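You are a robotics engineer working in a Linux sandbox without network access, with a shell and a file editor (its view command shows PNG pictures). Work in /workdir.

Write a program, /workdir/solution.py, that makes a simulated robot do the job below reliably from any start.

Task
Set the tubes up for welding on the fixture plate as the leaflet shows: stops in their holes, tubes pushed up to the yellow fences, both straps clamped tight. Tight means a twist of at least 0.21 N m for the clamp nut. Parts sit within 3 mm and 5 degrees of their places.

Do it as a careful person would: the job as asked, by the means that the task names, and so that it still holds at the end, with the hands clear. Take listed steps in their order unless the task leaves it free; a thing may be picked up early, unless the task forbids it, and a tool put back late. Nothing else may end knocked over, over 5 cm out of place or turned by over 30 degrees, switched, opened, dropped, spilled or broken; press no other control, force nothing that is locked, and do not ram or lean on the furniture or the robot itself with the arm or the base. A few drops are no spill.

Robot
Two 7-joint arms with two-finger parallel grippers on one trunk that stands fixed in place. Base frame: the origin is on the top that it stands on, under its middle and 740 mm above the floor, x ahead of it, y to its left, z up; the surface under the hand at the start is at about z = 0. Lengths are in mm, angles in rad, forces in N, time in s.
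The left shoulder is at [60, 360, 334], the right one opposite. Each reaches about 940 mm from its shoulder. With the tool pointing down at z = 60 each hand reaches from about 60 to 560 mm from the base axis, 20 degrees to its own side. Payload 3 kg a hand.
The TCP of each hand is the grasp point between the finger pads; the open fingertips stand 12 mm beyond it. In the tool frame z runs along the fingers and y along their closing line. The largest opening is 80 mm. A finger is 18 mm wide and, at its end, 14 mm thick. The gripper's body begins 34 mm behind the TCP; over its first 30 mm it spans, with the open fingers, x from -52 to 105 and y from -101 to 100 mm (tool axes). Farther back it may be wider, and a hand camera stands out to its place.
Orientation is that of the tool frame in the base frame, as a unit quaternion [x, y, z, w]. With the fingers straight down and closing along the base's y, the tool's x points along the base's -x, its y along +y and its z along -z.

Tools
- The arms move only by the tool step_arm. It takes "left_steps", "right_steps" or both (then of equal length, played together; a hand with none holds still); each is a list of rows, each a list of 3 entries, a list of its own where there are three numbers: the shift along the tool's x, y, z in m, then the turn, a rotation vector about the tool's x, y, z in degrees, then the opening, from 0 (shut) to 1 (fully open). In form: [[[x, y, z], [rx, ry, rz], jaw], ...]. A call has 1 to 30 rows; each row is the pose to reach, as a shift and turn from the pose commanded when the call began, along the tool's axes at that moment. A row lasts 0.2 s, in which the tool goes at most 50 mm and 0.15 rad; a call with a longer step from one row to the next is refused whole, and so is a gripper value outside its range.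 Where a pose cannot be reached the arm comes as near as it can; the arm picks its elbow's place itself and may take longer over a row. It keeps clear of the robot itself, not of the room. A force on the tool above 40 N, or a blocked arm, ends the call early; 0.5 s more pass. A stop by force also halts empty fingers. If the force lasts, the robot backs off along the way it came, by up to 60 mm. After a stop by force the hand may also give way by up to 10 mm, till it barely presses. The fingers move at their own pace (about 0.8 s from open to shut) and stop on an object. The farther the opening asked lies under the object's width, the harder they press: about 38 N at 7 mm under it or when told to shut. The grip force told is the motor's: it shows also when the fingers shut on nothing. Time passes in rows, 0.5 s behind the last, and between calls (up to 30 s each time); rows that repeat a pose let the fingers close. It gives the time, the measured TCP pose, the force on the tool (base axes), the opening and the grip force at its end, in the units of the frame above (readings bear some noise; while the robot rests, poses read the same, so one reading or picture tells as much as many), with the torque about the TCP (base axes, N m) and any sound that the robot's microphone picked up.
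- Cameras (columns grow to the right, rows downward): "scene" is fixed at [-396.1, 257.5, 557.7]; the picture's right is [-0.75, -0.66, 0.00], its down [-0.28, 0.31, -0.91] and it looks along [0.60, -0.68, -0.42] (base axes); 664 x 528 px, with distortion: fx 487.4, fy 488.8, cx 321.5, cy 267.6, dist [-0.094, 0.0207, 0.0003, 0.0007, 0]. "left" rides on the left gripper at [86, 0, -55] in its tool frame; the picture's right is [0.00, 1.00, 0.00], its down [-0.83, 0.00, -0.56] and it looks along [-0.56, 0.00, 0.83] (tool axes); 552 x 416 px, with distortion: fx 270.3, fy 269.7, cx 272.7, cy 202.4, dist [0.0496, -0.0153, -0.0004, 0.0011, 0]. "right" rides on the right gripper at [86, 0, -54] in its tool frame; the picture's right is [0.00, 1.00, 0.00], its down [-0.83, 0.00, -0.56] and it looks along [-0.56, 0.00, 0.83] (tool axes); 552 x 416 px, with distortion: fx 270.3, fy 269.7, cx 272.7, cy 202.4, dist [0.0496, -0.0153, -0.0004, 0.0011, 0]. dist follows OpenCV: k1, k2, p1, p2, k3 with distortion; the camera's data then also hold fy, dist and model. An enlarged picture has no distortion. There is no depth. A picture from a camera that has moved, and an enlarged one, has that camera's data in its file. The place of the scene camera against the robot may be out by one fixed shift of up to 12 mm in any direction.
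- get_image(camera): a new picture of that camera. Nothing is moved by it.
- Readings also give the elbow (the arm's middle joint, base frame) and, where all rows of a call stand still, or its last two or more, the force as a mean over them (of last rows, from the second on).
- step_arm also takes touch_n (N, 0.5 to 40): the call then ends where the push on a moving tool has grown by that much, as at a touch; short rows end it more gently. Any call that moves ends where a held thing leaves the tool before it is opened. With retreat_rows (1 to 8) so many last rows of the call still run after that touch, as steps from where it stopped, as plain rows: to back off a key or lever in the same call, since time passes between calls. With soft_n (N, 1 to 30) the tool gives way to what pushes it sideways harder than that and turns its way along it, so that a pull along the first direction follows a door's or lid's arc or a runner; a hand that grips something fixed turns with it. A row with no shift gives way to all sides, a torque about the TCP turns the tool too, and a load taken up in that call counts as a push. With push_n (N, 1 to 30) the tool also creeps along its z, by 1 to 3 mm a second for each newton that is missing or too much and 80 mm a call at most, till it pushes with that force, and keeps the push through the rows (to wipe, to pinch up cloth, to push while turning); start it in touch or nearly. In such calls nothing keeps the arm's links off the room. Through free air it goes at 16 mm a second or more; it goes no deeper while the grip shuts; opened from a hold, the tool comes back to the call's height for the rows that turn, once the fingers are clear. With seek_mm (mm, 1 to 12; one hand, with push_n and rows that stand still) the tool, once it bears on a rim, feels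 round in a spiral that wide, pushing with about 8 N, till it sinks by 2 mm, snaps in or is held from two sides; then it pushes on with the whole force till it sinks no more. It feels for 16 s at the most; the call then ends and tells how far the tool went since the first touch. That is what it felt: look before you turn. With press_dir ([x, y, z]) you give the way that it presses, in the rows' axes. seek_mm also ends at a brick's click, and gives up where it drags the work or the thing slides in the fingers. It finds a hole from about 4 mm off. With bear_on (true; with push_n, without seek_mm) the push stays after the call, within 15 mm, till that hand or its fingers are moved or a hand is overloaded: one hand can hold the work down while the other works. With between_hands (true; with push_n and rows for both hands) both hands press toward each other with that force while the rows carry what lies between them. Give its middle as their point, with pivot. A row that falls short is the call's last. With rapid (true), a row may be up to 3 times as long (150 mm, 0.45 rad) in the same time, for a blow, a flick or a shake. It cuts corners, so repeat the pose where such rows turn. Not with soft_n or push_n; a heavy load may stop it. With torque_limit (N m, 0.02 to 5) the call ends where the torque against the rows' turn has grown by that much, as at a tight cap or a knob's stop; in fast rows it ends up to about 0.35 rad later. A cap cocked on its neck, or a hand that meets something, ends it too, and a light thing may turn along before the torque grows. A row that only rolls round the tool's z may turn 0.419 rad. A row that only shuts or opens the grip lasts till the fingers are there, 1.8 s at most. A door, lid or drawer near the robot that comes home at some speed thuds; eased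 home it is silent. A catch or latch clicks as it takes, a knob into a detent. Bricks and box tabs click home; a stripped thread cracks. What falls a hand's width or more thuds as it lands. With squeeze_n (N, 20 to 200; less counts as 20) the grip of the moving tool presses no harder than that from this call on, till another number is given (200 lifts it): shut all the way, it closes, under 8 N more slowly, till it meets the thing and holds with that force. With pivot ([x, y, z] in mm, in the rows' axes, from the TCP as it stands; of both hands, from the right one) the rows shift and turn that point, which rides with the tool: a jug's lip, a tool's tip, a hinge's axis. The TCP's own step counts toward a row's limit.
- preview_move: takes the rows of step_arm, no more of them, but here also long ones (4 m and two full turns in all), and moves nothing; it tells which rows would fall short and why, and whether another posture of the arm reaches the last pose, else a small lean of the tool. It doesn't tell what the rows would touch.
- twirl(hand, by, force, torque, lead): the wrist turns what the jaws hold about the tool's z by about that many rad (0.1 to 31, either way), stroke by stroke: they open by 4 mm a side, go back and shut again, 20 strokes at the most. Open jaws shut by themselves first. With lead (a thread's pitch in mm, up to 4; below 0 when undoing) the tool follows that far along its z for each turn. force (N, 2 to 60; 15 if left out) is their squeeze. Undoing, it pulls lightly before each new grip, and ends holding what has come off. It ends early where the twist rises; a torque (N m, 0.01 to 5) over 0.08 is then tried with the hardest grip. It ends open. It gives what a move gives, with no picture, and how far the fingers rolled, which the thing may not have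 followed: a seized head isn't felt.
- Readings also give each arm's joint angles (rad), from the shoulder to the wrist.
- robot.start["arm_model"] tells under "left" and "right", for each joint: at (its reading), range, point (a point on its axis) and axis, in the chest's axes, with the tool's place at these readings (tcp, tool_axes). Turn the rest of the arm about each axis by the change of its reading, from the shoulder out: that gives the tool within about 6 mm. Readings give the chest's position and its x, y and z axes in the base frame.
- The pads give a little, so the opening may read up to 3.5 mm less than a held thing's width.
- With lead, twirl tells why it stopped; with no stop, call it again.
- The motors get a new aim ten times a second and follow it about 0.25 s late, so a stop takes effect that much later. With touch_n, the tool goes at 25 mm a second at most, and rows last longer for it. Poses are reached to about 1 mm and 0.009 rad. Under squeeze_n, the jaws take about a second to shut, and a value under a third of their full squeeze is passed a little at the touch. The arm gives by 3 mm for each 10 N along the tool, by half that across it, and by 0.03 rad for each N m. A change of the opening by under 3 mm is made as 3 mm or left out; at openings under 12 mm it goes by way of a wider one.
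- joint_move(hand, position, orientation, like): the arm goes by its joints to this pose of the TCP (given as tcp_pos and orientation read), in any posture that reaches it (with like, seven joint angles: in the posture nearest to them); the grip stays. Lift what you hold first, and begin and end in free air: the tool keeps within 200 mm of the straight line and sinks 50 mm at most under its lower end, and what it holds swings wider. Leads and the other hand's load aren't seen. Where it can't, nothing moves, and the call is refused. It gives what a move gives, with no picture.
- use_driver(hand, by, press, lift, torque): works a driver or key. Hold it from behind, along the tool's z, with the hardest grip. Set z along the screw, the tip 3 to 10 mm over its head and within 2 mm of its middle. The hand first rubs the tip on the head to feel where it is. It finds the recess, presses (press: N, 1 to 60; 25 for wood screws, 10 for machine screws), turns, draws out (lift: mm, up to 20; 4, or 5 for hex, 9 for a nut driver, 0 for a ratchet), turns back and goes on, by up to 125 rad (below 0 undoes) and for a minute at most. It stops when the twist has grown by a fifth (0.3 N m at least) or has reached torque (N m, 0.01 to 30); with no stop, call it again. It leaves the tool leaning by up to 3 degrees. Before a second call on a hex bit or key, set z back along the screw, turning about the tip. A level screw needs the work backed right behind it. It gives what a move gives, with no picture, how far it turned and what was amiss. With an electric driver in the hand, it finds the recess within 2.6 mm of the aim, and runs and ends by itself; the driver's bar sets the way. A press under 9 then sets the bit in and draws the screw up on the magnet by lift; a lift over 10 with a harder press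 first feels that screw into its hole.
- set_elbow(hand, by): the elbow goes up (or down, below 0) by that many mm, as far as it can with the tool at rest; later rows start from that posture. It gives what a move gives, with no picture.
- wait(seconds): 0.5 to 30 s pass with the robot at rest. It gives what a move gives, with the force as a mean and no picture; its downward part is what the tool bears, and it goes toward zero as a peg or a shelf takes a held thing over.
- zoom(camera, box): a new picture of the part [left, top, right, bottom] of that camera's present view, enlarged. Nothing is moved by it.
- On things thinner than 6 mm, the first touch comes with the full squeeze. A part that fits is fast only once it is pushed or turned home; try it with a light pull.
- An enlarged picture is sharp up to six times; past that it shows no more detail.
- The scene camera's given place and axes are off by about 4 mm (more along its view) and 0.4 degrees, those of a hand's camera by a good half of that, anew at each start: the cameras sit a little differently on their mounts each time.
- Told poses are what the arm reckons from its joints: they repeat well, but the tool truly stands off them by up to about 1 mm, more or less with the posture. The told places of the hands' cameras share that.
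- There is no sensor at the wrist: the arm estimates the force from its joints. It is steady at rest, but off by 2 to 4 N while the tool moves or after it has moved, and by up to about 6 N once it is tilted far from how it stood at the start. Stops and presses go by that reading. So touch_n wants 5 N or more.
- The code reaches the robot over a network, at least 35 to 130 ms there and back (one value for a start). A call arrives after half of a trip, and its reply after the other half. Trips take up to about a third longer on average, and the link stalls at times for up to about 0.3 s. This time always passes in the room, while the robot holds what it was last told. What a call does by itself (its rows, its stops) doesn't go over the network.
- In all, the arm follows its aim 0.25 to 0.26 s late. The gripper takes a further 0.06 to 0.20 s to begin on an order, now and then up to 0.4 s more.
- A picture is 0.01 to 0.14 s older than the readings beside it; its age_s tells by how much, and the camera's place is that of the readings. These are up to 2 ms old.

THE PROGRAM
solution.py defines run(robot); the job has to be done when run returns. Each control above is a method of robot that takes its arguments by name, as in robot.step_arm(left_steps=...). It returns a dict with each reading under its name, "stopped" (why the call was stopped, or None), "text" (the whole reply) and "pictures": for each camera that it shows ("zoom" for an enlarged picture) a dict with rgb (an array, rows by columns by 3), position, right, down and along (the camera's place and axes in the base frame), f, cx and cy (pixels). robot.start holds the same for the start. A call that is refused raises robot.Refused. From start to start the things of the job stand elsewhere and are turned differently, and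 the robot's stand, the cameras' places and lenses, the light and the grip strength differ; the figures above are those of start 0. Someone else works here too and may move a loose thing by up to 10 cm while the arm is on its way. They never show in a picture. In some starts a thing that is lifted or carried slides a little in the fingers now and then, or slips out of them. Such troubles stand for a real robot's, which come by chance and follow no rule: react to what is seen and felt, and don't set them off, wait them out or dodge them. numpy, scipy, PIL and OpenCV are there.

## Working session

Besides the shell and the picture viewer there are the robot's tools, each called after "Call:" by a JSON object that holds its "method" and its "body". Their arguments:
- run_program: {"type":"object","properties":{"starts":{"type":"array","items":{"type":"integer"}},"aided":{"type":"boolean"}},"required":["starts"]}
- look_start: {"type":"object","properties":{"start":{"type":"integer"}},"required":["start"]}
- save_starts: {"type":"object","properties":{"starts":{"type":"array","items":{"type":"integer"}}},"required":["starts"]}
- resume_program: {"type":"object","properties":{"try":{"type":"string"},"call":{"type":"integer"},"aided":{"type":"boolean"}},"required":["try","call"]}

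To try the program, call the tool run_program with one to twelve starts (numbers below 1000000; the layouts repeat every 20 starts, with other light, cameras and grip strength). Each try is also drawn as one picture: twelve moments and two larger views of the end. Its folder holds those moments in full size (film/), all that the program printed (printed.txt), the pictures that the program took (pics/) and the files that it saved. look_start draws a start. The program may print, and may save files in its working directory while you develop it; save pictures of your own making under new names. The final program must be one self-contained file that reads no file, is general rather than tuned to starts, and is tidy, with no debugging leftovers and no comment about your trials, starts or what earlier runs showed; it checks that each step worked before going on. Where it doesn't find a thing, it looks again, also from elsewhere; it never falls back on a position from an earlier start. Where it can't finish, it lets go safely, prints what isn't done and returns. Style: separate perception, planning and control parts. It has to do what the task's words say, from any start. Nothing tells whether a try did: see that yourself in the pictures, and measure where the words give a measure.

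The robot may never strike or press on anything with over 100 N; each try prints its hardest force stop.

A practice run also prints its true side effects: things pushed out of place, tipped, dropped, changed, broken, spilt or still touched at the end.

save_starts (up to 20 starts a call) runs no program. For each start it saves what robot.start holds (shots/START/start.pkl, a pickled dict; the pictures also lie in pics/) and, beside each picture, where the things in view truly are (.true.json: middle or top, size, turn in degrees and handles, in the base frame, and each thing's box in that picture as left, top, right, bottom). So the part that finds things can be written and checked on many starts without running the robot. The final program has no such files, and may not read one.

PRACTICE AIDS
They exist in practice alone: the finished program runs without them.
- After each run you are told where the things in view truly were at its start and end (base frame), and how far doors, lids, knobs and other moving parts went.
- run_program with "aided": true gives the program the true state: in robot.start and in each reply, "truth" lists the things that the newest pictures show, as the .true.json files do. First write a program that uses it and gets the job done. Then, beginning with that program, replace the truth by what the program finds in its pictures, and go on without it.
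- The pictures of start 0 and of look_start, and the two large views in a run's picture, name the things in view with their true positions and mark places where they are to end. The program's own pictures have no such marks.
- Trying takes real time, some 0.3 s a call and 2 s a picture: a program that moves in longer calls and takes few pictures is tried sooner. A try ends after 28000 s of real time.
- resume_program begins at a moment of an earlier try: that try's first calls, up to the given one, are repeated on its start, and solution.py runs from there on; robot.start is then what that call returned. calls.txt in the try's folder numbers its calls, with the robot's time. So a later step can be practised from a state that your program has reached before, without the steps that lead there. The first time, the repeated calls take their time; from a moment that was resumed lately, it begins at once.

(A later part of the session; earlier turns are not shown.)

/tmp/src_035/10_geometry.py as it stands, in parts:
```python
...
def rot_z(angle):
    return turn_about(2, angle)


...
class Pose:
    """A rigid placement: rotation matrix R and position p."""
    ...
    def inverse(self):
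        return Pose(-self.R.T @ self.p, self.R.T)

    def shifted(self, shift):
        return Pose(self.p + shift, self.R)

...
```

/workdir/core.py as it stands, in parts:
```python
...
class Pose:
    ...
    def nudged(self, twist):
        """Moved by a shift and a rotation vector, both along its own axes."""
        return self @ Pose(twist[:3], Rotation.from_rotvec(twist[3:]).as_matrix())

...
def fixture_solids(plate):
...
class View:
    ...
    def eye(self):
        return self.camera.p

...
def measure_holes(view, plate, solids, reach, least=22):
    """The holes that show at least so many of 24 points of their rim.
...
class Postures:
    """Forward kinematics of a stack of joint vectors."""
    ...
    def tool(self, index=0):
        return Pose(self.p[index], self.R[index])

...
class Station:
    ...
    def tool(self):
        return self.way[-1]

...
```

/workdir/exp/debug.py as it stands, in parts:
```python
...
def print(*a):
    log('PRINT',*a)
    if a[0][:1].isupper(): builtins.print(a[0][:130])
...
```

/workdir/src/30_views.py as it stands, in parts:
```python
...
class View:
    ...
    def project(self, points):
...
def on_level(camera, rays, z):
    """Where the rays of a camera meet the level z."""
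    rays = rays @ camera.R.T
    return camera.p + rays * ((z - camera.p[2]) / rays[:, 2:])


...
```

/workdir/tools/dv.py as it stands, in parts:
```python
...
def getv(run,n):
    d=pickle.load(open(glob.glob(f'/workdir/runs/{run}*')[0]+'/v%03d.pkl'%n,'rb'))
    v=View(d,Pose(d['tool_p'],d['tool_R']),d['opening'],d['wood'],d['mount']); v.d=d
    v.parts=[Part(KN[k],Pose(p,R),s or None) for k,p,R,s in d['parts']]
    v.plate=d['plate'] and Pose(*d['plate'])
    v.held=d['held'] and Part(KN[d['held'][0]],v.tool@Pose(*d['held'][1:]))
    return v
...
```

```bash
cd /workdir && sed -n 8,24p runs/036_start103/log.txt | cut -c1-260; echo; sed -n 376,392p runs/036_start99/log.txt | cut -c1-230; echo; grep -n "ck\|blocked" runs/036_start118/log.txt | grep -v " roll" | tail -3; awk '$1>=1361 && $1<=1400 || $1>=2550' runs/036_start118/log.txt | grep -v " X " | cut -c1-230; grep -rho "arm near the robo[^;]*" runs/*/log.txt | sort | uniq -c | sort -rn | head -5
```

```text
  80   held v14 m 0.82 s 0.56 d [ 0.35 -0.07  1.52] deg [ 0.03  0.1  -0.  ] e 0.60
  80   shift [-0.21 -0.34]
  85   play False [ 215.  -214.8   39.5] want [ 214.62 -215.12   37.85] F [ 0.5 -0.3  1.2] in row 8 : changed by as much as was asked
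  86   play True [ 215.1 -214.7   39.4] want [ 214.62 -215.12   37.85] F [ 0.8 -0.2  7. ] 
  86   descend gap 0.8 off [0.29 0.81] cmd [-0.19  0.39 -0.77] deg 0.40 F [ 0.8 -0.2  7. ] 
  89 == put_in stop [-150.  -200.    11.5] ck2
  89 pick the stop at (172, -652) cost 0.6 0.2 0.3 (172,-652,28.4 y-119 p-15) -> (216,-416,36.9 y120 p-15) open 40.0 40.0
  95   settle v15 stop m 0.88 s 0.82 d [-1.13  0.26 -0.  ] at [ 170.67 -652.17   22.49] e 0.60
 100   descend gap 0.2 off [-0.46 -0.71] cmd [-0.64 -0.4   0.38] deg 0.31 F [-0.6 -0.1  1.2] 
 103   picked w 22.6 F [ 0.9 -1.   0.1]
 105   swing False [-0.81  0.17  0.52  2.42  2.36 -0.21 -0.06] [-1.13  0.25  0.39  2.54  2.42 -0.36 -0.98] stopped (right hand): the arm was blocked; the commanded pose is now the measured one
 106 PRINT Looking again: the arm met something on its way (stopped (right hand): the arm was blocked; the commanded pose is now the measured one).
 114   held v16 m 0.77 s 0.58 d [ 0.05 -0.01  0.44] deg [ 0.01 -0.04 -0.  ] e 0.60
 114   shift [0. 0.]
 118   descend gap 0.9 off [0.   0.59] cmd [-0.4   0.21  0.04] deg 0.20 F [ 0.9 -0.8  3.4] 
 142   swing True [0.61 0.04 0.44 1.97 0.49 1.47 0.91] [0.35 0.04 0.7  1.98 0.48 1.46 0.92] None
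 142   review v22 True 

1748 pick the nut at (457, -525) cost 0.0 0.2 1.0 (457,-525,15.6 y0 p0) -> (316,-514,80.3 y-149 p0) open 46.0 46.0
1754   settle v142 nut m 1.00 s 0.78 d [ 0.05 -0.89 -0.  ] at [ 456.9  -525.66    7.63] e 0.60
1759   descend gap -0.5 off [-0.1  -0.24] cmd [ 0.4   0.14 -0.27] deg 0.38 F [ 0.2 -0.9  2. ] 
1762   picked w 28.5 F [-0.8  0.6 -1.4]
1765   held v143 m 1.00 s 0.50 d [0.19 0.02 0.89] deg [ 0.   -0.07 -0.  ] e 0.60
1765   shift [1.24 1.16]
1770   play False [ 317.  -513.2   84.9] want [ 316.37 -513.09   80.18] F [2.1 1.1 2.1] in row 4 : changed by as much as was asked
1771   play False [ 316.9 -513.3   84.8] want [ 316.37 -513.09   80.18] F [2.8 2.1 2.7] in row 3 : changed by as much as was asked
1771   descend gap 4.1 off [ 0.07 -0.1 ] cmd [ 0.07 -0.1   4.11] deg 0.63 F [2.8 2.1 2.7] in row 3 : changed by as much as was asked
1776   bear False {'seek_mm': 4} [ 316.9 -513.3   84.6] F [ 2.01  1.59 10.08] in row 3 : it sank and bears again, or is held from two sides
1777   play False [ 317.1 -512.8  112.9] want [ 316.9  -513.3   135.69] F [-0.1  1.9 -0.6] in row 3 : the held thing left the tool
1777 PRINT Looking again: the nut is not in the fingers.
1799   review v149 True lo(-1.6,-1.0,0.1) lo(-1.5,0.1,0.2) sh(0.3,-1.2,0.1) sh(-0.2,0.0,0.2) sh(-0.5,0.6,0.3) st(-2.3,0.3,0.3) st(-1.0,-0.2,0.3)
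1799 stock v149 14s [0, 0, 0, 0, 0] plate [ 365.38 -364.22   21.63] clutter []
1832   review v155 True lo(-1.7,-1.1,0.1) lo(-1.6,-0.4,0.1) sh(-0.3,-1.5,0.0) sh(-0.8,-0.3,0.1) sh(-1.1,0.4,0.3) st(-2.9,0.2,0.2) st(-0.8,-0.9,0.2)
1832 stock v155 23s [0, 0, 0, 0, 0] plate [ 365.38 -364.22   21.63] clutter []
1832 == put_in nut [ -50. -150.   43.] ck23

294:1362 pick the nut at (439, -177) cost 0.0 0.2 0.4 (439,-177,14.0 y0 p0) -> (265,-415,78.7 y179 p0) open 46.0 46.0
297:1376   picked w 29.2 F [-1.6  0.1 -1.3]
632:2582 stock v95 10s [0, 0, 0, 0, 0] plate [ 315.38 -264.88   20.05] clutter []
1362 == put_in nut [ -50. -150.   43.] ck16
1362 pick the nut at (439, -177) cost 0.0 0.2 0.4 (439,-177,14.0 y0 p0) -> (265,-415,78.7 y179 p0) open 46.0 46.0
1368   settle v87 nut m 1.00 s 1.00 d [-0.3  -0.11  0.  ] at [ 438.8  -176.94    6.05] e 0.60
1373   descend gap 0.2 off [-0.    0.14] cmd [ 0.1  -0.14 -0.05] deg 0.11 F [-1.1 -0.6  0.5] 
1376   picked w 29.2 F [-1.6  0.1 -1.3]
1385   held v88 m 1.00 s 0.50 d [ 0.04  0.04 -0.16] deg [ 0.01 -0.07  0.  ] e 0.60
1385   shift [-0.23 -0.3 ]
1390   descend gap 0.1 off [ 0.38 -0.09] cmd [ 0.42  0.29 -0.07] deg 0.43 F [-1.3 -2.3 -0.8] 
1395   roll 1.63 of 2.99 [ 265.6 -415.8   77.9] T -0.05 0.42 in row 16 : the arm was blocked (arm near the robo
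1398 == tighten
1400   settle v89 nut m 0.62 s 1.00 d [-0.79 -0.67  0.  ] at [ 264.51 -415.52   70.43] e 0.60
2551   roll 0.00 of 3.30 [ 263.5 -416.6   69.8] T -0.03 0.28 in row 1 : the arm was blocked (arm near the robot
2554   roll 0.00 of 3.30 [ 263.5 -416.6   69.8] T -0.03 0.28 in row 1 : the arm was blocked (arm near the robot
2556 PRINT Looking again: the nut at (265, -416) does not get tight on its strap.
2582   review v95 True lo(-0.5,-0.8,0.1) lo(-1.8,-1.1,0.3) sh(-0.2,-1.2,0.2) sh(-0.0,-0.4,0.3) sh(0.2,0.1,0.2) st(-1.1,-0.8,0.4) st(-0.6,0.8,2.3)
2582 stock v95 10s [0, 0, 0, 0, 0] plate [ 315.38 -264.88   20.05] clutter []
2582 == tighten
2601   settle v96 nut m 0.53 s 1.00 d [-1.17  1.84  0.  ] at [ 263.34 -413.68   63.05] e 0.60
2607   descend gap -0.0 off [ 0.36 -0.12] cmd [ 0.14 -0.18 -0.15] deg 0.26 F [-0.4  0.8 -0.2] 
2668   roll 0.61 of 3.30 [ 265.2 -413.3   70.6] T 0.1 0.28 in row 6 : the torque grew by the amount asked
2673   roll 0.02 of 0.91 [ 263.2 -413.5   70.6] T -0.08 0.28 in row 2 : the torque grew by the amount asked
2677   roll 0.02 of 0.80 [ 263.1 -413.4   70.6] T -0.12 0.28 in row 2 : the torque grew by the amount asked
2678   tight [ 263.1 -413.4   70.5] [ 1.81 -0.33 -1.75  2.95  1.94 -0.35 -1.29]
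2805   shift [-0.09  0.28]
2805   shift [ 0.01 -0.1 ]
2805   shift [ 0.27 -0.21]
2805   review v99 True lo(-0.4,-0.6,0.1) lo(-1.6,-0.6,0.3) sh(-0.8,-1.4,0.1) sh(-0.2,-0.4,0.4) sh(-0.3,0.3,0.1) st(-0.9,-0.4,0.4) st(-0.2,0.4,2.4)
2805 PRINT The tubes are set up and both straps are clamped.
    292 arm near the robot
     13 arm near the robot's body)
      8 arm near the robo
```

```bash
cd /workdir && cat src/45_paths.py
```

```text
# ======================================================================================
# Planning: clearances, postures and paths
# ======================================================================================

FAR = 80.0               # clearances beyond this do not matter
JOINT_WEIGHT = np.array([1.0, 1.0, 0.8, 1.0, 0.6, 0.6, 0.4])
SMOOTH_STEP = 0.6         # that a joint may turn between two poses of a way
NO_LOAD = np.zeros((0, 4))
TRAVEL_ROOM = 28.0
EXPLORATIONS = 1200
UNFOLDED = np.array([1.9, 1.3])      # angles of the elbow and of the wrist
ANY_LOOSE_PART = block((-2000, 2000), (-2000, 2000), (-100, 25))


def clearances(balls, solids):
    """For each stack of balls, its least distance to each of the solids."""
    points, radius = balls[..., :3], balls[..., 3]
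    columns, reach = np.ascontiguousarray(points.transpose(0, 2, 1)), radius.max(initial=0) + FAR
    low, high = columns.min(2) - reach, columns.max(2) + reach
    room = np.full((len(balls), len(solids)), FAR)
    for k, solid in enumerate(solids):
        lower, upper = solid.bounds()
        near = ((high > lower) & (low < upper)).all(1)
        if near.any():
            room[near, k] = (solid.distance(points[near]) - radius[near]).min(1)
    return room


def clearance(balls, solids):
    return clearances(balls, solids).min(1, initial=FAR)


def hand_clearance(tools, opening, solids):
    """Least distance of the hand from the solids, at each tool pose."""
    balls = carried(hand_balls(opening, True), np.array([t.p for t in tools]),
                    np.array([t.R for t in tools]))
    return clearance(balls, solids)


def posture_room(joints, solids):
    """A measure in mm of how freely the arm stands: joint limits, itself and the room."""
    arm = Postures(joints)
    links = arm.link_balls()
    moving = np.concatenate([links[:, :-len(ELBOW_BALLS)], arm.on_tool(COARSE_HAND_BALLS)], 1)
    return np.minimum.reduce([250 * (arm.joint_room() - JOINT_MARGIN), arm.self_room(moving),
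                              clearance(links, solids) - 12])


def joint_distance(a, b):
    return np.linalg.norm((a - b) * JOINT_WEIGHT, axis=-1)


def awkwardness(joints):
    """Grows as the elbow leaves its place above the shoulder and as the base turns back."""
    elbow = Postures(joints).elbow - SHOULDER
    return 0.01 * (327 - elbow[:, 2]) + np.maximum(np.abs(joints[:, [0, 2]]) - 1.5, 0).sum(1)


def postures_along(tools, solids):
    """Postures at the first pose from which the arm passes freely through the rest.

    Returns them with the least room that is left on the way.
    """
    starts = joints = inverse_kinematics(tools[0])
    room = np.full(len(starts), FAR)
    for last, tool in zip([None] + tools, tools):
        if not len(starts):
            break
        arm = Postures(joints)
        for share in (1 / 3, 2 / 3, 1, 1) if last else ():
            arm = arm.toward(last.nudged(share * last.twist_to(tool)))
        room = np.minimum(room, posture_room(arm.q, solids))
        follows = (room > 0) & (np.abs(arm.q - joints) < SMOOTH_STEP).all(1)
        starts, joints, room = starts[follows], arm.q[follows], room[follows]
    return starts, room


def roll_range(joints, opening, solids):
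    """By how much the hand is free to roll back and on about its own axis."""
    rolls = np.arange(-36, 37) / 10
    arm = Postures(joints + np.outer(rolls, np.eye(7)[6]))
    room = np.minimum.reduce([
        clearance(arm.on_tool(hand_balls(opening, True)), solids + ROBOT_SOLIDS),
        arm.self_room(arm.on_tool(COARSE_HAND_BALLS)),
        np.minimum(arm.q - JOINT_LOW, JOINT_HIGH - arm.q)[:, 6] * 10 - 7])
    blocked = np.r_[-3.7, rolls[room < min(2.0, room[36])], 3.7]
    return blocked[blocked < 0].max() + 0.1, blocked[blocked > 0].min() - 0.1


class PathFinder:
    """Finds a joint-space path through free air for the arm and what it holds."""

    def __init__(self, solids, opening, load, start, goal):
        self.solids = [s for s in solids if s not in ROBOT_SOLIDS] + [ANY_LOOSE_PART]
        self.shape = np.vstack([hand_balls(opening, False), load])
        self.start, self.goal = start, goal
        self.ends = [(q, *(v[0] for v in self.room(Postures(q)))) for q in (start, goal)]
        self.rng = np.random.default_rng(0)

    def room(self, arm):
        everything = np.concatenate([arm.on_tool(self.shape), arm.link_balls()], 1)
        own = np.minimum(arm.self_room(everything[:, :-len(ELBOW_BALLS)]),
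                         clearance(everything, ROBOT_SOLIDS))
        return clearances(everything, self.solids), own

    def allowed(self, joints):
        """Which postures keep their distance; near the path's ends, as much as those do."""
        arm = Postures(joints)
        room, own = self.room(arm)
        wanted, wanted_own = TRAVEL_ROOM, 3.0
        for end, end_room, end_own in self.ends:
            away = joint_distance(arm.q, end)
            wanted = np.minimum(wanted, end_room - 3 - 0.3 * abs(end_room) + 20 * away[:, None])
            wanted_own = np.minimum(wanted_own, end_own - 1 + 10 * away)
        return ((room >= wanted).all(1) & (own >= wanted_own) & (arm.joint_room() > 0.02)
                & (arm.R[:, 2, 2] < -0.2) & (arm.p[:, 2] < 560))

    @staticmethod
    def line(a, b):
        return np.linspace(a, b, int(np.abs(b - a).max() / 0.04) + 2)[1:]

    def is_clear(self, a, b):
        line = self.line(a, b)
        return self.allowed(line[::-5]).all() and self.allowed(line).all()

    def random_posture(self, spread):
        """One near the direct way, with the arm unfolded more or less."""
        joints = self.start + np.clip(self.rng.uniform(-0.3, 1.3), 0, 1) * (self.goal - self.start)
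        joints[[3, 5]] += self.rng.uniform(-0.5, 1, 2).clip(0) * (UNFOLDED - joints[[3, 5]])
        return np.clip(joints + self.rng.normal(0, spread, 7), JOINT_LOW + 0.1, JOINT_HIGH - 0.1)

    def via_points(self, count):
        """Postures round the direct way, with the tool lifted and drawn away from the foot."""
        found = [self.start]
        for _ in range(count):
            joints = self.random_posture(0.15)
            tool = Postures(joints).tool()
            tool.p += unit((tool.p - SHOULDER) * (1, 1, 0)) * self.rng.uniform(-40, 80)
            tool.p[2] = max(tool.p[2], 90) + self.rng.uniform(0, 100)
            options = inverse_kinematics(tool, joints[6] + np.linspace(-0.6, 0.6, 7))
            if len(options):
                found.append(options[joint_distance(options, joints).argmin()])
        return list(np.array(found)[self.allowed(np.array(found))][1:])

    def grow(self, tree, target):
        """Extends a tree of branches toward a posture; True if it gets there."""
        branch = tree[joint_distance(np.array([b[-1] for b in tree]), target).argmin()]
        line = self.line(branch[-1], target)
        for begin in range(0, len(line), 8):
            piece = line[begin:begin + 8]
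            free = np.cumprod(self.allowed(piece)).sum()
            if free:
                branch = branch + [piece[free - 1]]
                tree.append(branch)
            if free < len(piece):
                return False
        return True

    def explore(self):
        """Grows trees from both ends till they meet; returns the postures on the way."""
        one, other = [[self.start]], [[self.goal]]
        for _ in range(EXPLORATIONS):
            one, other = sorted((other, one), key=len) if self.rng.random() < 0.7 else (other, one)
            self.grow(one, self.random_posture(self.rng.uniform(0.1, 0.9)))
            if self.grow(other, one[-1][-1]):
                return one[-1][1:] + other[-1][1:-1]
        return []

    def shortest(self, vias):
        """The shortest chain of clear legs over some of the via points, or None."""
        nodes, checked = np.array([self.start, self.goal] + vias), {}
        cost = joint_distance(nodes[:, None], nodes[None]) + 0.25
        while True:
            _, before = dijkstra(cost, indices=0, return_predecessors=True)
            if before[1] < 0:
                return None
            chain = [1]
            while chain[0] != 0:
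                chain.insert(0, before[chain[0]])
            for i, j in zip(chain, chain[1:]):
                if (i, j) not in checked:
                    checked[i, j] = self.is_clear(nodes[i], nodes[j])
                if not checked[i, j]:
                    cost[i, j] = cost[j, i] = 0
                    break
            else:
                return [q for i, j in zip(chain, chain[1:]) for q in split_leg(nodes[i], nodes[j])]

    def find(self):
        """The way points of a clear path, or None."""
        return (self.shortest([]) or self.shortest(self.via_points(40))
                or self.shortest(self.explore()))


def split_leg(a, b):
    """Way points of a leg, so close that the tool strays little from the lines between them."""
    p = Postures(np.linspace(a, b, 9)).p
    line = unit(p[-1] - p[0] + 1e-6)
    stray = np.linalg.norm(np.cross(p - p[0], line), axis=1).max()
    if stray < 130 and p[:, 2].min() > min(p[0, 2], p[-1, 2]) - 30:
        return [b]
    return split_leg(a, (a + b) / 2) + split_leg((a + b) / 2, b)
```

```bash
cd /workdir && export OMP_NUM_THREADS=1; grep -h " stock" runs/03[2456]*/log.txt | awk '$1<90' | sed 's/.*plate/plate/' | cut -c1-45 | awk '{printf "%s ", $0} NR%3==0 {print ""}'; echo; grep -h "shift" runs/036_start99/log.txt | sed 's/.*shift//' | tr '\n' ' ' | cut -c1-1200; echo; cat tools/dv.py tools/tp.py | head -70
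```

```text
plate [ 364.45 -165.28   20.04] clutter [] plate [ 364.79 -365.05   19.76] clutter [] plate [ 315.03 -264.91   20.13] clutter [] 
plate [ 364.99 -364.96   20.26] clutter [] plate [ 364.61 -265.29   19.8 ] clutter [] plate [ 364.88 -265.14   20.52] clutter [] 
plate [ 364.97 -464.99   20.27] clutter [] plate [ 365.21 -364.57   20.18] clutter [] plate [ 365.02 -265.01   20.17] clutter [] 
plate [ 364.41 -264.81   20.06] clutter [] plate [ 365.24 -365.09   20.32] clutter [] plate [ 365.09 -215.55   19.91] clutter [] 
plate [ 365.25 -364.3    20.5 ] clutter [] plate [ 314.77 -265.13   19.96] clutter [] plate [ 365.52 -265.01   20.4 ] clutter [] 
plate [ 364.93 -364.45   20.09] clutter [] plate [ 364.97 -365.37   20.27] clutter [] plate [ 364.48 -364.74   20.17] clutter [] 
plate [ 364.71 -364.38   20.41] clutter [] plate [ 364.97 -365.03   20.06] clutter [] plate [ 365.31 -364.76   20.32] clutter [] 
plate [ 364.74 -364.7    20.14] clutter [] plate [ 365.57 -214.97   20.25] clutter [] plate [ 314.54 -265.15   20.1 ] clutter [] 
plate [ 365.1  -214.84   19.49] clutter [] plate [ 315.38 -264.88   20.05] clutter [] plate [ 365.06 -365.44   20.04] clutter [] 
plate [ 364.85 -365.37   20.22] clutter [] plate [ 364.73 -364.23   20.26] clutter [] plate [ 365.38 -364.22   21.63] clutter [] 

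 [ 1.42 -2.91]  [ 1.52 -3.13]  [1.9  3.69]  [ 1.36 -3.05]  [-1.1  -2.49]  [ 0.52 -1.69]  [3.22 2.58]  [-0.1  -2.07]  [0. 0.]  [-1.84 -0.84]  [0. 0.]  [0. 0.]  [0. 0.]  [0. 0.]  [0. 0.]  [-0.74  0.32]  [-1.28 -0.35]  [ 0.43 -2.14]  [ 0.31 -1.99]  [ 1.2  -2.14]  [ 0.08 -2.32]  [-0.92 -0.08]  [-1.08 -0.32]  [-1.01 -0.08]  [-0.6  -0.33]  [-0.62 -2.85]  [-0.83 -0.1 ]  [0.95 1.69]  [ 0.45 -0.34]  [0. 0.]  [ 0.64 -0.47]  [-0.86 -0.31]  [-0.07 -2.58]  [-0.94  0.08]  [-0.26 -0.4 ]  [-0.16 -0.88]  [-1.21 -0.23]  [-1.12 -0.35]  [-1.01 -0.21]  [-0.81 -0.16]  [-0.13 -2.93]  [-0.73 -0.13]  [0.49 1.81]  [ 2.38 -1.34]  [-0.14  0.45]  [-0.21 -2.98]  [-0.81 -0.12]  [2.85 1.97]  [1.24 1.16] 

import sys; sys.path.insert(0,'/workdir/tools')
from tp import *
KN={k.name:k for k in KINDS}
def getv(run,n):
    d=pickle.load(open(glob.glob(f'/workdir/runs/{run}*')[0]+'/v%03d.pkl'%n,'rb'))
    v=View(d,Pose(d['tool_p'],d['tool_R']),d['opening'],d['wood'],d['mount']); v.d=d
    v.parts=[Part(KN[k],Pose(p,R),s or None) for k,p,R,s in d['parts']]
    v.plate=d['plate'] and Pose(*d['plate'])
    v.held=d['held'] and Part(KN[d['held'][0]],v.tool@Pose(*d['held'][1:]))
    return v
def big(v,parts,k=2):
    im=cv2.resize(v.rgb[:,:,::-1].clip(0,255).astype(np.uint8),None,fx=k,fy=k,interpolation=cv2.INTER_CUBIC)
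    m=cv2.resize(v.open,None,fx=k,fy=k); im[(m>0.2)&(m<0.8)]=(255,0,255)
    for p,c in parts:
        for u in (v.project(part_edges(p,v.eye).points)+0.5)*k-0.5: cv2.circle(im,(int(u[0]+.5),int(u[1]+.5)),1,c,-1)
    return im
if __name__=='__main__':
    ims=[]
    for n in sys.argv[2:]:
        v=getv(sys.argv[1],int(n)); ims.append(cv2.resize(big(v,[(p,(0,255,0)) for p in v.parts]+([(v.held,(0,255,255))] if v.held else []),k=1 if len(sys.argv)>4 else 2),(552,416) if len(sys.argv)>4 else (828,624),interpolation=cv2.INTER_AREA))
    w=3 if len(ims)>4 else 2
    ims+=[ims[0]*0]*(-len(ims)%w)
    cv2.imwrite('/workdir/v/t.png',np.vstack([np.hstack(ims[i:i+w]) for i in range(0,len(ims),w)]))
import sys,pickle,time,glob; sys.path.insert(0,'/workdir')
from core import *
exec(open('/workdir/exp/truth.py').read())
np.set_printoptions(precision=1,suppress=True,linewidth=170)
def load_views(fs,mount=np.zeros(6),w=None):
    ps=[pickle.load(open(f,'rb')) for f in fs]; w=wood_chroma(ps[0]) if w is None else w
    return [View(p,Pose(p['tool_p'],p['tool_R']),p['opening'],w,mount) for p in ps]
def draw(v,parts=(),solids=(),k=2):
    im=cv2.resize(v.rgb[:,:,::-1].clip(0,255).astype(np.uint8),None,fx=k,fy=k,interpolation=cv2.INTER_CUBIC)
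    m=cv2.resize(v.open,None,fx=k,fy=k); im[(m>0.2)&(m<0.8)]=(255,0,255)
    def dots(P,c):
        for u in (v.project(P)+0.5)*k-0.5:
            if 0<=u[0]<im.shape[1]-1 and 0<=u[1]<im.shape[0]-1: im[int(u[1]+.5),int(u[0]+.5)]=c
    for p in parts: dots(part_edges(p,v.eye).points,(0,255,0))
    for s in solids:
        h=np.minimum(s.half,2000)
        for kx in range(3):
            for a,b in itertools.product((1,-1),(1,-1)):
                P=np.zeros((200,3)); P[:,kx]=np.linspace(-1,1,200); P[:,(kx+1)%3]=a; P[:,(kx+2)%3]=b; dots(s.pose(P*h),(0,255,255))
    return im
def survey(s):
    d=sorted(glob.glob(f'/workdir/data2/{s}'))[-1]; num=lambda f:int(re.findall(r'\d+',f)[-1])
    t0=time.time(); A=load_views(sorted(glob.glob(d+'/[sc]*.pkl'),key=num)); V=A[:6]; th=pickle.load(open(f'/workdir/data/{int(s)%20}/things.pkl','rb')); T=true_scene(th)
    plate=find_plate(V); mount,plate=calibrate(A,plate); ms=[measure_holes(v,plate,fixture_solids(plate),2) for v in A[6:]]; n='%.2f'%max(np.abs((m-plate(k)).mean(0)).max() if len(k) else 9 for k,m in ms)
    for v in A: v.camera=v.told.nudged(mount)
    sc=Scene(plate); sc.bench=find_bench(V); blk=find_block(V,plate)
    sc.furniture=fixture_solids(plate)+wall_solids(sc.bench)+[blk]
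    lf=find_leaflets(V,sc.bench,sc.furniture+ROBOT_BASES); sc.furniture+=lf; t1=time.time()
    sc.parts=find_parts(V,sc); t2=time.time()
    sc.clutter=find_clutter(V,sc.bench,sc.solids()[1:]+ROBOT_BASES)
    tl=[x for x in T.furniture if abs(x.half[2]-153)<1]
    print(s,'t %.0f %.0f %.0f'%(t1-t0,t2-t1,time.time()-t2),'n',n,'plate',plate.p-T.plate.p,'wall %.1f back %.0f'%(sc.bench[1][0]-T.bench[1][0],sc.bench[0][1]-T.bench[0][1]),'blk',(blk.pose.p-T.furniture[10].pose.p)[:2],
      'leaf',[((x.pose.p-min(tl,key=lambda y:np.linalg.norm(y.pose.p-x.pose.p)).pose.p)[:2].round().astype(int).tolist(),int(x.half[1]*2)) for x in lf[::2]],end=' ')
    errs=[]; used=set()
    for t in T.parts:
        c=[p for p in sc.parts if p.kind is t.kind and np.linalg.norm(p.pose.p-t.pose.p)<9]
        if not c: print('\n   MISSING',t,end=''); continue
        used.add(c[0]); errs.append(np.linalg.norm(c[0].pose.p-t.pose.p))
        if t.kind is STOP and c[0].pose.R[:,2]@t.pose.R[:,2]<0.97: print('\n   AXIS',t,c[0].pose.R[:,2],end='')
    for p in sc.parts:
        if p not in used: print('\n   EXTRA',p,p.pose.p[2].round(),end='')
    print(' err %.1f'%max(errs),'clutter',[(*c.pose.p[:2].round().astype(int).tolist(),*(np.array(c.half)*2).astype(int).tolist()) for c in sc.clutter if c.pose.p[1]<plate.p[1]+330],flush=True)
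    return A,sc
if __name__=='__main__':
    for s in sys.argv[1:]:
        V,sc=survey(s)
    cv2.imwrite('/workdir/v/t.png',cv2.resize(np.vstack([np.hstack([draw(V[i],sc.parts,sc.furniture+sc.clutter+ROBOT_BASES) for i in r]) for r in ((0,1),(2,3),(4,5))]),None,fx=0.7,fy=0.7,interpolation=cv2.INTER_AREA))
```

```bash
cd /workdir && sed -n 1,150p src/35_survey.py
```

```text
# ======================================================================================
# Perception: the plate, the bench and the parts on it
# ======================================================================================

HOLE_RADIUS = 8.0
BLOCK_HOLES = np.array([(x, y, 0.0) for x in (-25, 25) for y in (-50, 0, 50)])
CELL = 2.0
MAP_X, MAP_Y = np.arange(-100, 900, CELL), np.arange(-1200, 400, CELL)
TALLEST = 280.0          # that a thing on the bench is taken to be
WORK_WIDTH = 500.0       # of the job's share of the bench, left of the plate
WALL_GAP = 4.0           # behind the bench's edge
REAR = -220.0            # the room behind this x is not looked at, and not entered
ON_A_LEVEL = (20, 20, 1e-3, 1e-4, 1e-4, 0.3)
COCKED_STOP = Pose((6, 0, 5.5), rot_y(0.36))     # stuck half way out of its hole


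def dark_spots(view):
    """Where the picture has holes, at the level of the plate."""
    grey = view.rgb.mean(2)
    dark = (grey < 0.6 * cv2.medianBlur(grey.astype(np.uint8), 31)) & (view.open > 0)
    _, _, stats, centres = cv2.connectedComponentsWithStats(dark.astype(np.uint8))
    places = on_level(view.camera, view.rays(centres), PLATE_HEIGHT)
    width, height, area = (stats[:, 2:] * view.pixel_size(places)[:, None] ** np.array([1, 1, 2])).T
    return places[(area > 80) & (area < 480) & (np.maximum(width, height) < 30)]


def match_holes(spots, pattern, least):
    """The pose at which most holes of a pattern lie on spots, or None."""
    best, most = None, least - 1
    apart = np.linalg.norm(spots[:, None] - spots[None], axis=-1)
    for i, j in zip(*np.nonzero(np.abs(apart - HOLE_PITCH) < 4)):
        turn = rot_z(np.arctan2(*(spots[j] - spots[i])[1::-1]))
        turned = pattern @ turn.T
        holes = spots[i] - turned[:, None] + turned[None]
        gaps = np.linalg.norm(holes[:, :, None] - spots, axis=-1)
        counts = (gaps.min(2) < 8).sum(1)
        if counts.max() > most:
            most, gaps = counts.max(), gaps[counts.argmax()]
            near = gaps.min(1) < 8
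            best = rigid_fit(pattern[near], spots[gaps.argmin(1)[near]])
    return best


def rigid_fit(model, measured):
    """The level pose that brings model points closest to measured ones."""
    a, b = model - model.mean(0), measured - measured.mean(0)
    turn = rot_z(np.arctan2(np.cross(a, b)[:, 2].sum(), (a * b)[:, :2].sum()))
    return Pose(measured.mean(0) - turn @ model.mean(0), turn)


def find_plate(views):
    for view in views:
        plate = match_holes(dark_spots(view), HOLES, 19)
        if plate is not None:
            return plate
    return None


def find_block(views, plate):
    for view in views:
        spots = dark_spots(view)
        middle = match_holes(spots[fixture_solids(plate)[0].distance(spots) > 15], BLOCK_HOLES, 6)
        if middle is not None:
            return block_solid(Pose(middle.p * (1, 1, 0), middle.R))
    return None


def measure_holes(view, plate, solids, reach, least=22):
    """The holes that show at least so many of 24 points of their rim.

    Returns their places on the plate and in the room.
    """
    known, measured = [], []
    for hole in HOLES:
        frame = plate @ Pose(hole)
        visible = view.sees(frame(circle(24) * (HOLE_RADIUS + 2) + UP), solids)
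        if visible.sum() < least:
            continue
        for search in (reach, reach / 2, 1.0):
            edges = bore_edges(frame, view.eye, HOLE_RADIUS, 24)
            gaps, found = find_edges(view, edges, None, search)
            found &= visible
            rows = np.c_[edges.across[:, :2], (edges.across * unit(edges.points - frame.p)).sum(1)]
            answer = np.linalg.lstsq(rows[found], gaps[found], rcond=None)[0]
            frame = frame.shifted((*answer[:2], 0))
        scatter = (rows @ answer - gaps)[found] / view.pixel_size(frame.p)
        if found.sum() >= least and abs(answer[2]) < 1.0 and scatter.std() < 0.45:
            known.append(hole)
            measured.append(frame.p)
    return np.reshape(known, (-1, 3)), np.reshape(measured, (-1, 3))


def calibrate(views, plate):
    """Fits the camera's mount and the plate's pose to the holes seen from several sides."""

    def placed(x):
        return plate.shifted(x[6:9]) @ Pose(R=rot_z(x[9]))

    def errors(x):
        out = [x[:3] / 2.5, x[3:6] / 0.005, x[8:9] / 0.5]
        for view, known, rays in sights:
            gaps = on_level(view.told.nudged(x[:6]), rays, placed(x).p[2]) - placed(x)(known)
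            gaps = gaps[:, :2] / (0.15 + view.eye[2] / 1500)
            out += [gaps.mean(0), (gaps - gaps.mean(0)).ravel()]
        return np.concatenate(out)

    x = np.zeros(10)
    for reach in (5.0, 5.0, 3.0):
        sights = []
        for view in views:
            known, measured = measure_holes(view, placed(x), fixture_solids(placed(x)), reach)
            if len(known) >= 4:
                sights.append((view, known, view.rays(view.project(measured))))
        if len(sights) < 3:
            raise Trouble("the plate's holes are not seen clearly")
        x = least_squares(errors, x, x_scale=[1, 1, 1, .005, .005, .005, 1, 1, 1, .005]).x
        for view in views:
            view.camera = view.told.nudged(x[:6])
    return x[:6], placed(x)


def map_points(z):
    return np.stack(np.broadcast_arrays(MAP_X[:, None], MAP_Y[None], float(z)), -1)


def disc(diameter):
    return cv2.getStructuringElement(cv2.MORPH_ELLIPSE, (int(diameter) | 1,) * 2)


def bare_wood(view):
    """Where the picture shows wood, without the specks that the leaflet's prints give."""
    return cv2.morphologyEx(view.colours["wood"], cv2.MORPH_OPEN, disc(7)) * view.open


def wood_map(views):
    """Where any view shows the bench top, and where any view reaches."""
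    points = map_points(0)
    return np.max([view.sample(points, bare_wood(view), view.open) for view in views], 0) > 0.5


def off_the_plate(view, plate):
    """Where the picture has steel that is brighter than the plate."""
    grey = view.rgb.mean(2)
    level, free = view.sample(plate(HOLES + (0, 25, 0))[None], grey, view.open)
    level = np.percentile(level[free > 0.99], 40) if (free > 0.99).any() else 255.0
    return view.colours["steel"] * ramp(grey / (level + 1), 1.2, 1.5)
```

```bash
cd /workdir && export OMP_NUM_THREADS=1; cat > /tmp/c99.py <<'EOF'
import sys; sys.path.insert(0,'/workdir/tools')
from dv import *
np.set_printoptions(precision=2)
run=sys.argv[1]
V=[getv(run,n) for n in range(1,14)]
print(V[12].d['mount'][:3],V[12].d['mount'][3:]*1000,V[12].plate.p)
plate=V[12].plate; mount=V[12].d['mount']
for n,v in enumerate(V[:12]):
    v.camera=v.told.nudged(mount)
    k,m=measure_holes(v,plate,fixture_solids(plate),5)
    print(n+1,v.eye.round(),len(k),(m-plate(k)).mean(0)[:2] if len(k) else '', (m-plate(k)).std(0)[:2] if len(k) else '', 'age',v.d.get('age_s'), v.d['tool_p'])
print([k for k in V[0].d])
EOF
python3 /tmp/c99.py 036_start99; python3 tools/dv.py 036_start99 7 8 9 10 11 12
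```

```text
[-0.32  1.99 -1.65] [-3.56  0.11  2.77] [ 365.38 -364.22   21.63]
1 [ 283. -400.  483.] 22 [-1.05  0.2 ] [0.14 0.13] age 0.033 [ 321.1 -399.6  386.9]
2 [ 279. -674.  453.] 22 [-0.93 -0.45] [0.19 0.21] age 0.045 [ 317.1 -674.1  357.3]
3 [ 513. -473.  452.] 21 [-1.06  0.29] [0.04 0.14] age 0.03 [ 475.  -473.1  357. ]
4 [ 548. -725.  452.] 5 [-1.42 -0.92] [0.07 0.1 ] age 0.024 [ 509.6 -725.   356.2]
5 [553. -73. 453.] 1 [-1.77 -2.9 ] [0. 0.] age 0.033 [515.2 -73.8 357.4]
6 [239. -74. 453.] 11 [-0.23 -1.72] [0.08 0.06] age 0.039 [276.9 -74.1 357.1]
7 [ 320. -488.  222.] 22 [-0.46 -0.47] [0.05 0.05] age 0.029 [ 364.1 -488.9  129.4]
8 [ 331. -474.  272.] 20 [-0.93  0.11] [0.16 0.23] age 0.05 [ 330.7 -518.4  179. ]
9 [ 384. -489.  246.] 18 [ 1.89 -0.32] [0.35 0.27] age 0.048 [ 324.4 -488.2  162.6]
10 [ 331. -594.  180.] 16 [0.16 0.78] [0.13 0.25] age 0.041 [ 330.9 -509.2  122.7]
11 [ 271. -489.  203.] 16 [0.26 0.62] [0.12 0.2 ] age 0.046 [ 338.1 -488.8  124.6]
12 [ 331. -429.  203.] 17 [0.95 0.17] [0.1  0.08] age 0.034 [ 331.1 -495.9  124.5]
['position', 'right', 'down', 'along', 'f', 'cx', 'cy', 'fy', 'dist', 'model', 'age_s', 'rgb', 'tool_p', 'tool_R', 'q', 'opening', 'mount', 'wood', 'parts', 'plate', 'held']
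```

View /workdir/v/t.png

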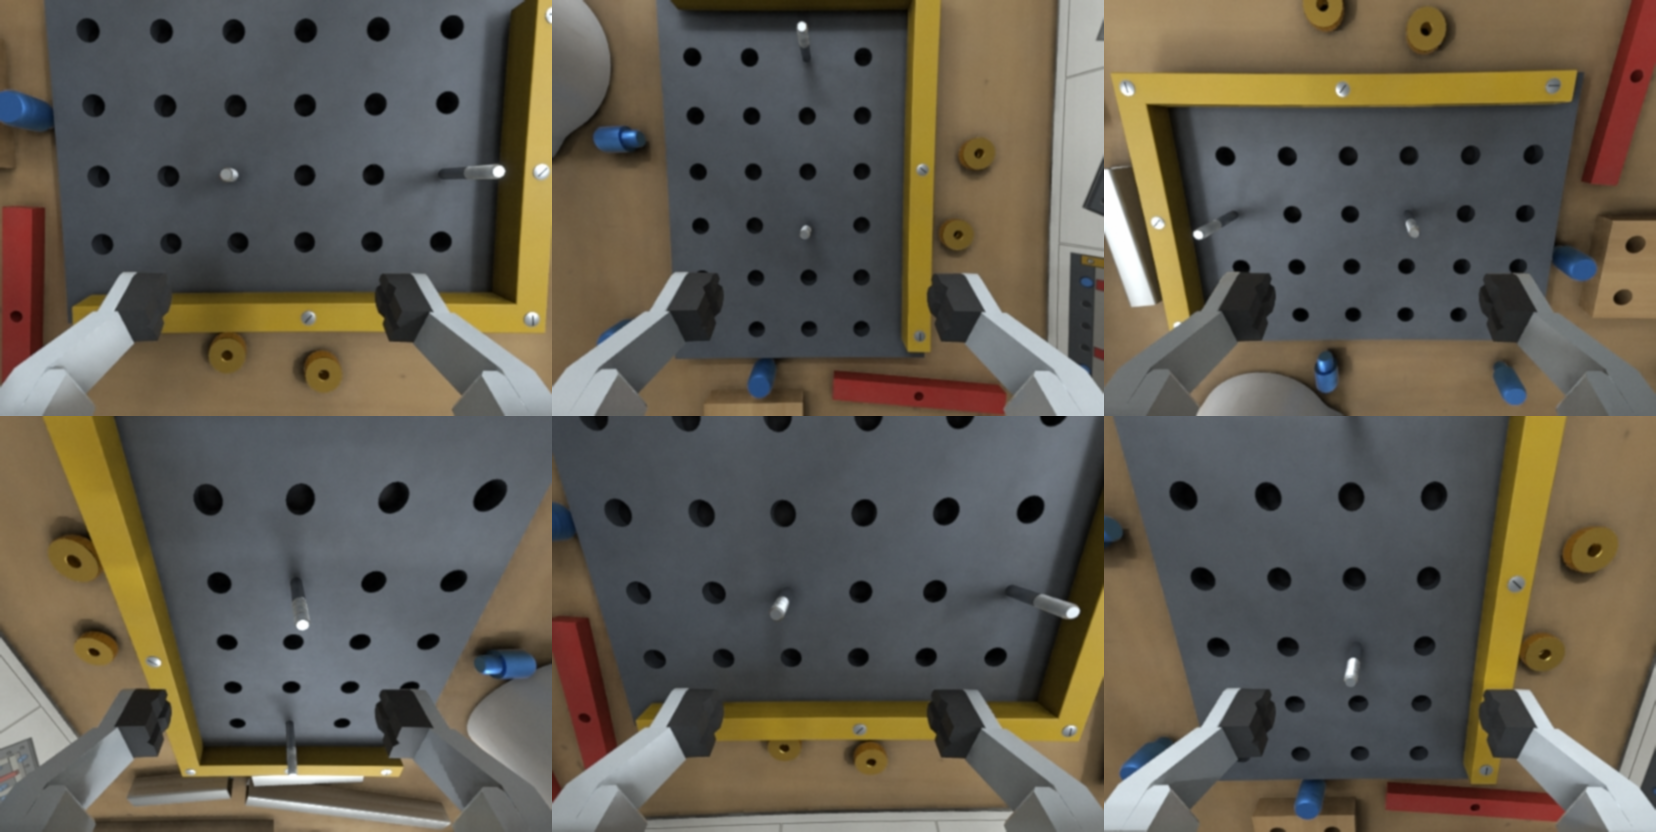

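```bash
cd /workdir && export OMP_NUM_THREADS=1; grep -n "def plate_shift" -A14 src/35_survey.py; sed -n '/^class Pose/,/^class Solid/p' src/10_geometry.py | head -70; sed -n '/^class View/,/def project/p' src/30_views.py
cat > /tmp/cj.py <<'EOF'
import sys; sys.path.insert(0,'/workdir/tools')
from dv import *
np.set_printoptions(precision=2)
def cal(views,plate,sq):
    def placed(x): return plate.shifted(x[6:9]) @ Pose(R=rot_z(x[9]))
    def cam(v,x):
        q=v.d['q']; return (Postures(q+x[10:]).tool() @ Postures(q).tool().inverse() @ v.told).nudged(x[:6])
    def errors(x):
        out=[x[:3]/2.5,x[3:6]/0.005,x[8:9]/0.5,x[10:]/sq]
        for view,known,rays in sights:
            gaps=on_level(cam(view,x),rays,placed(x).p[2])-placed(x)(known)
            gaps=gaps[:,:2]/(0.15+view.eye[2]/1500)
            out+=[gaps.mean(0)*(3 if sq>1e-4 else 1),(gaps-gaps.mean(0)).ravel()]
        return np.concatenate(out)
    x=np.zeros(17)
    for reach in (5.,5.,3.):
        sights=[]
        for view in views:
            view.camera=cam(view,x)
            known,measured=measure_holes(view,placed(x),fixture_solids(placed(x)),reach)
            if len(known)>=4: sights.append((view,known,view.rays(view.project(measured))))
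        x=least_squares(errors,x,x_scale=[1,1,1,.005,.005,.005,1,1,1,.005]+[.002]*7).x
    return x,placed(x),cam
for run in sys.argv[1:]:
    V=[getv(run,n) for n in range(1,13)]; p0=getv(run,13).plate; p0.p[2]=20
    N=len(glob.glob(glob.glob(f'/workdir/runs/{run}*')[0]+'/v*.pkl'))
    W=[getv(run,n) for n in range(13,min(N,110),1)]; W=[v for v in W if v.eye[2]<300 and np.linalg.norm((v.tool.p-p0((-75,-125,0)))[:2])<200][:30]
    for sq in (1e-6,0.002):
        x,pl,cam=cal(V,p0,sq); R=[]
        for v in W:
            v.camera=cam(v,x); k,m=measure_holes(v,pl,fixture_solids(pl)+[s for p in v.parts+([v.held] if v.held else []) for s in p.solids],4)
            if len(k)>=2: R.append(np.linalg.norm(np.median(m-pl(k),0)[:2]))
        print(run,'dq',x[10:]*1000,'mount',x[:3],x[3:6]*1000,'plate',pl.p,'n',len(R),'rms %.2f max %.2f'%(np.sqrt(np.mean(np.square(R))),max(R)),flush=True)
EOF
(python3 /tmp/cj.py 036_start99 036_start103 036_start93 > /tmp/a1 &  python3 /tmp/cj.py 036_start118 035_start73 035_start98 > /tmp/a2; wait); cat /tmp/a1 /tmp/a2
```

```text
444:def plate_shift(view, scene):
445-    """By how much the plate's holes lie off their known places, as this posture has it."""
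446-    known, measured = measure_holes(view, scene.plate, scene.solids(), 2.5, 15)
447-    return np.median(measured - scene.plate(known), 0) if len(known) else np.zeros(3)
448-
449-
450-def fit_held(part, views):
451-    """Fits a part between the jaws, where it may have sunk, and a bar may have sagged.
452-
453-    One picture tells its distance poorly, so unless it has clearly slid, the part is taken
454-    to sit as it was gripped.
455-    """
456-    closing = views[0].tool.R[:, 1]
457-    across = unit(np.cross(closing, UP))
458-    axes = np.c_[across, closing, np.cross(across, closing)]
class Pose:
    """A rigid placement: rotation matrix R and position p."""

    def __init__(self, p=(0.0, 0.0, 0.0), R=None):
        self.p = np.array(p, float)
        self.R = np.eye(3) if R is None else np.array(R, float)

    def __matmul__(self, other):
        return Pose(self.p + self.R @ other.p, self.R @ other.R)

    def __call__(self, points):
        return np.asarray(points, float) @ self.R.T + self.p

    def inverse(self):
        return Pose(-self.R.T @ self.p, self.R.T)

    def shifted(self, shift):
        return Pose(self.p + shift, self.R)

    def nudged(self, twist):
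        """Moved by a shift and a rotation vector, both along its own axes."""
        return self @ Pose(twist[:3], Rotation.from_rotvec(twist[3:]).as_matrix())

    def twist_to(self, other):
        step = self.inverse() @ other
        return np.r_[step.p, Rotation.from_matrix(step.R).as_rotvec()]

    @property
    def yaw(self):
        return float(np.arctan2(self.R[1, 0], self.R[0, 0]))


def tool_axes(yaw, pitch=0.0):
    """Fingers down. The hand camera faces along yaw; a positive pitch lifts its side."""
    return rot_z(yaw) @ np.diag([-1.0, 1.0, -1.0]) @ rot_y(pitch)


def corner_distance(a, b):
    """From the signed distances to two faces that meet at a right angle."""
    return np.sqrt(np.maximum(a, 0) ** 2 + np.maximum(b, 0) ** 2) + np.minimum(np.maximum(a, b), 0)


@dataclass(eq=False)
class Solid:
class View:
    """A picture of the hand camera, with the camera's pose and maps of its colours."""

    def __init__(self, picture, tool, opening, wood, mount):
        axes = np.c_[picture["right"], picture["down"], picture["along"]]
        self.told = Pose(picture["position"], Rotation.from_matrix(axes).as_matrix())
        self.tool, self.camera = tool, self.told.nudged(mount)
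        self.focal = np.array([picture["f"], picture.get("fy", picture["f"])])
        self.centre = np.array([picture["cx"], picture["cy"]])
        self.distortion = np.array(picture.get("dist", np.zeros(5)), float)
        self.rgb = cv2.GaussianBlur(picture["rgb"].astype(np.float32), (0, 0), 0.8)
        self.light = cv2.GaussianBlur((picture["rgb"] / np.float32(255)) ** 2.2, (0, 0), 0.8)
        self.chroma = (log_chroma(self.rgb) - wood).astype(np.float32)
        red, blue = np.moveaxis(self.chroma, -1, 0)
        self.colours = {
            "blue": ramp(blue - red, 0.68, 0.95),
            "red": ramp(red, 0.3, 0.5),
            "brass": ramp(-blue, 0.14, 0.28) * ramp(-abs(red), -0.35, -0.25),
            "steel": ramp(blue - red, 0.2, 0.34) * ramp(red - blue, -0.9, -0.7),
            "wood": ramp(-abs(blue + 0.03), -0.2, -0.13) * ramp(-abs(red), -0.16, -0.09)}
        self.open = self.beside_fingers(opening)

    def beside_fingers(self, opening):
        mask = np.zeros(self.rgb.shape[:2], np.uint8)
        mask[2:-2, 2:-2] = 1
        for hull, side in itertools.product(FINGER_HULLS, (1, -1)):
            corners = self.project(self.tool((hull + (0, opening / 2, 0)) * (1, side, 1)))
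            cv2.fillConvexPoly(mask, cv2.convexHull(corners.round().astype(np.int32)), 0)
        return mask.astype(np.float32)

    @property
    def eye(self):
        return self.camera.p

    def project(self, points):
036_start99 dq [ 0. -0.  0.  0.  0. -0.  0.] mount [-0.33  1.99 -1.65] [-3.57  0.13  2.79] plate [ 365.38 -364.22   21.63] n 25 rms 2.41 max 4.41
036_start99 dq [ 0.   -0.51  4.3   1.06  2.66 -3.54  0.13] mount [-0.61  1.76 -1.05] [-3.1  -0.04  0.09] plate [ 365.34 -363.15   20.39] n 25 rms 0.47 max 1.12
036_start103 dq [ 0.  0.  0.  0. -0.  0. -0.] mount [-1.25  3.3  -1.17] [-1.57 -0.59 -3.89] plate [ 365.1  -214.84   19.49] n 26 rms 0.96 max 2.42
036_start103 dq [ 0.   -0.11 -0.77  0.78 -0.92  2.47 -0.3 ] mount [-1.22  3.86 -1.81] [-1.85  0.08 -1.94] plate [ 364.92 -214.98   20.11] n 26 rms 0.28 max 0.56
036_start93 dq [-0. -0. -0.  0.  0.  0. -0.] mount [-1.08  0.17 -3.8 ] [-0.09  0.52 -4.82] plate [ 364.85 -365.37   20.22] n 28 rms 0.62 max 0.99
036_start93 dq [-0.   -0.22 -0.02  0.87  0.73 -0.19 -0.71] mount [-1.06  0.05 -3.8 ] [-0.53  0.27 -5.05] plate [ 364.44 -365.05   20.  ] n 28 rms 0.59 max 0.98
036_start118 dq [ 0.  0. -0.  0. -0.  0.  0.] mount [0.53 0.77 3.44] [-0.1  -3.98  0.39] plate [ 315.38 -264.88   20.05] n 27 rms 0.52 max 1.26
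036_start118 dq [ 0.    0.86  0.95  1.28 -0.06  0.93  0.39] mount [0.15 1.44 2.52] [ 0.26 -2.41  0.85] plate [ 314.5  -264.72   20.8 ] n 27 rms 0.55 max 1.31
035_start73 dq [-0.  0.  0. -0.  0.  0.  0.] mount [-1.63 -2.   -2.23] [-2.38 -4.83 -0.79] plate [ 364.97 -365.03   20.06] n 30 rms 0.29 max 0.57
035_start73 dq [-0.   -0.01  0.71 -0.09  0.92  0.54  0.14] mount [-1.8  -1.97 -2.07] [-2.47 -4.43 -1.36] plate [ 364.95 -364.6    19.88] n 30 rms 0.35 max 0.71
035_start98 dq [-0. -0. -0. -0.  0. -0. -0.] mount [ 0.48  0.38 -1.7 ] [ 2.39  4.82 -0.22] plate [ 314.54 -265.15   20.1 ] n 8 rms 0.37 max 0.51
035_start98 dq [ 0.    0.01 -0.57  0.44  0.52 -0.26 -0.29] mount [ 0.4   0.25 -1.74] [ 2.03  5.12 -0.27] plate [ 314.4  -264.99   20.07] n 8 rms 0.27 max 0.39
```

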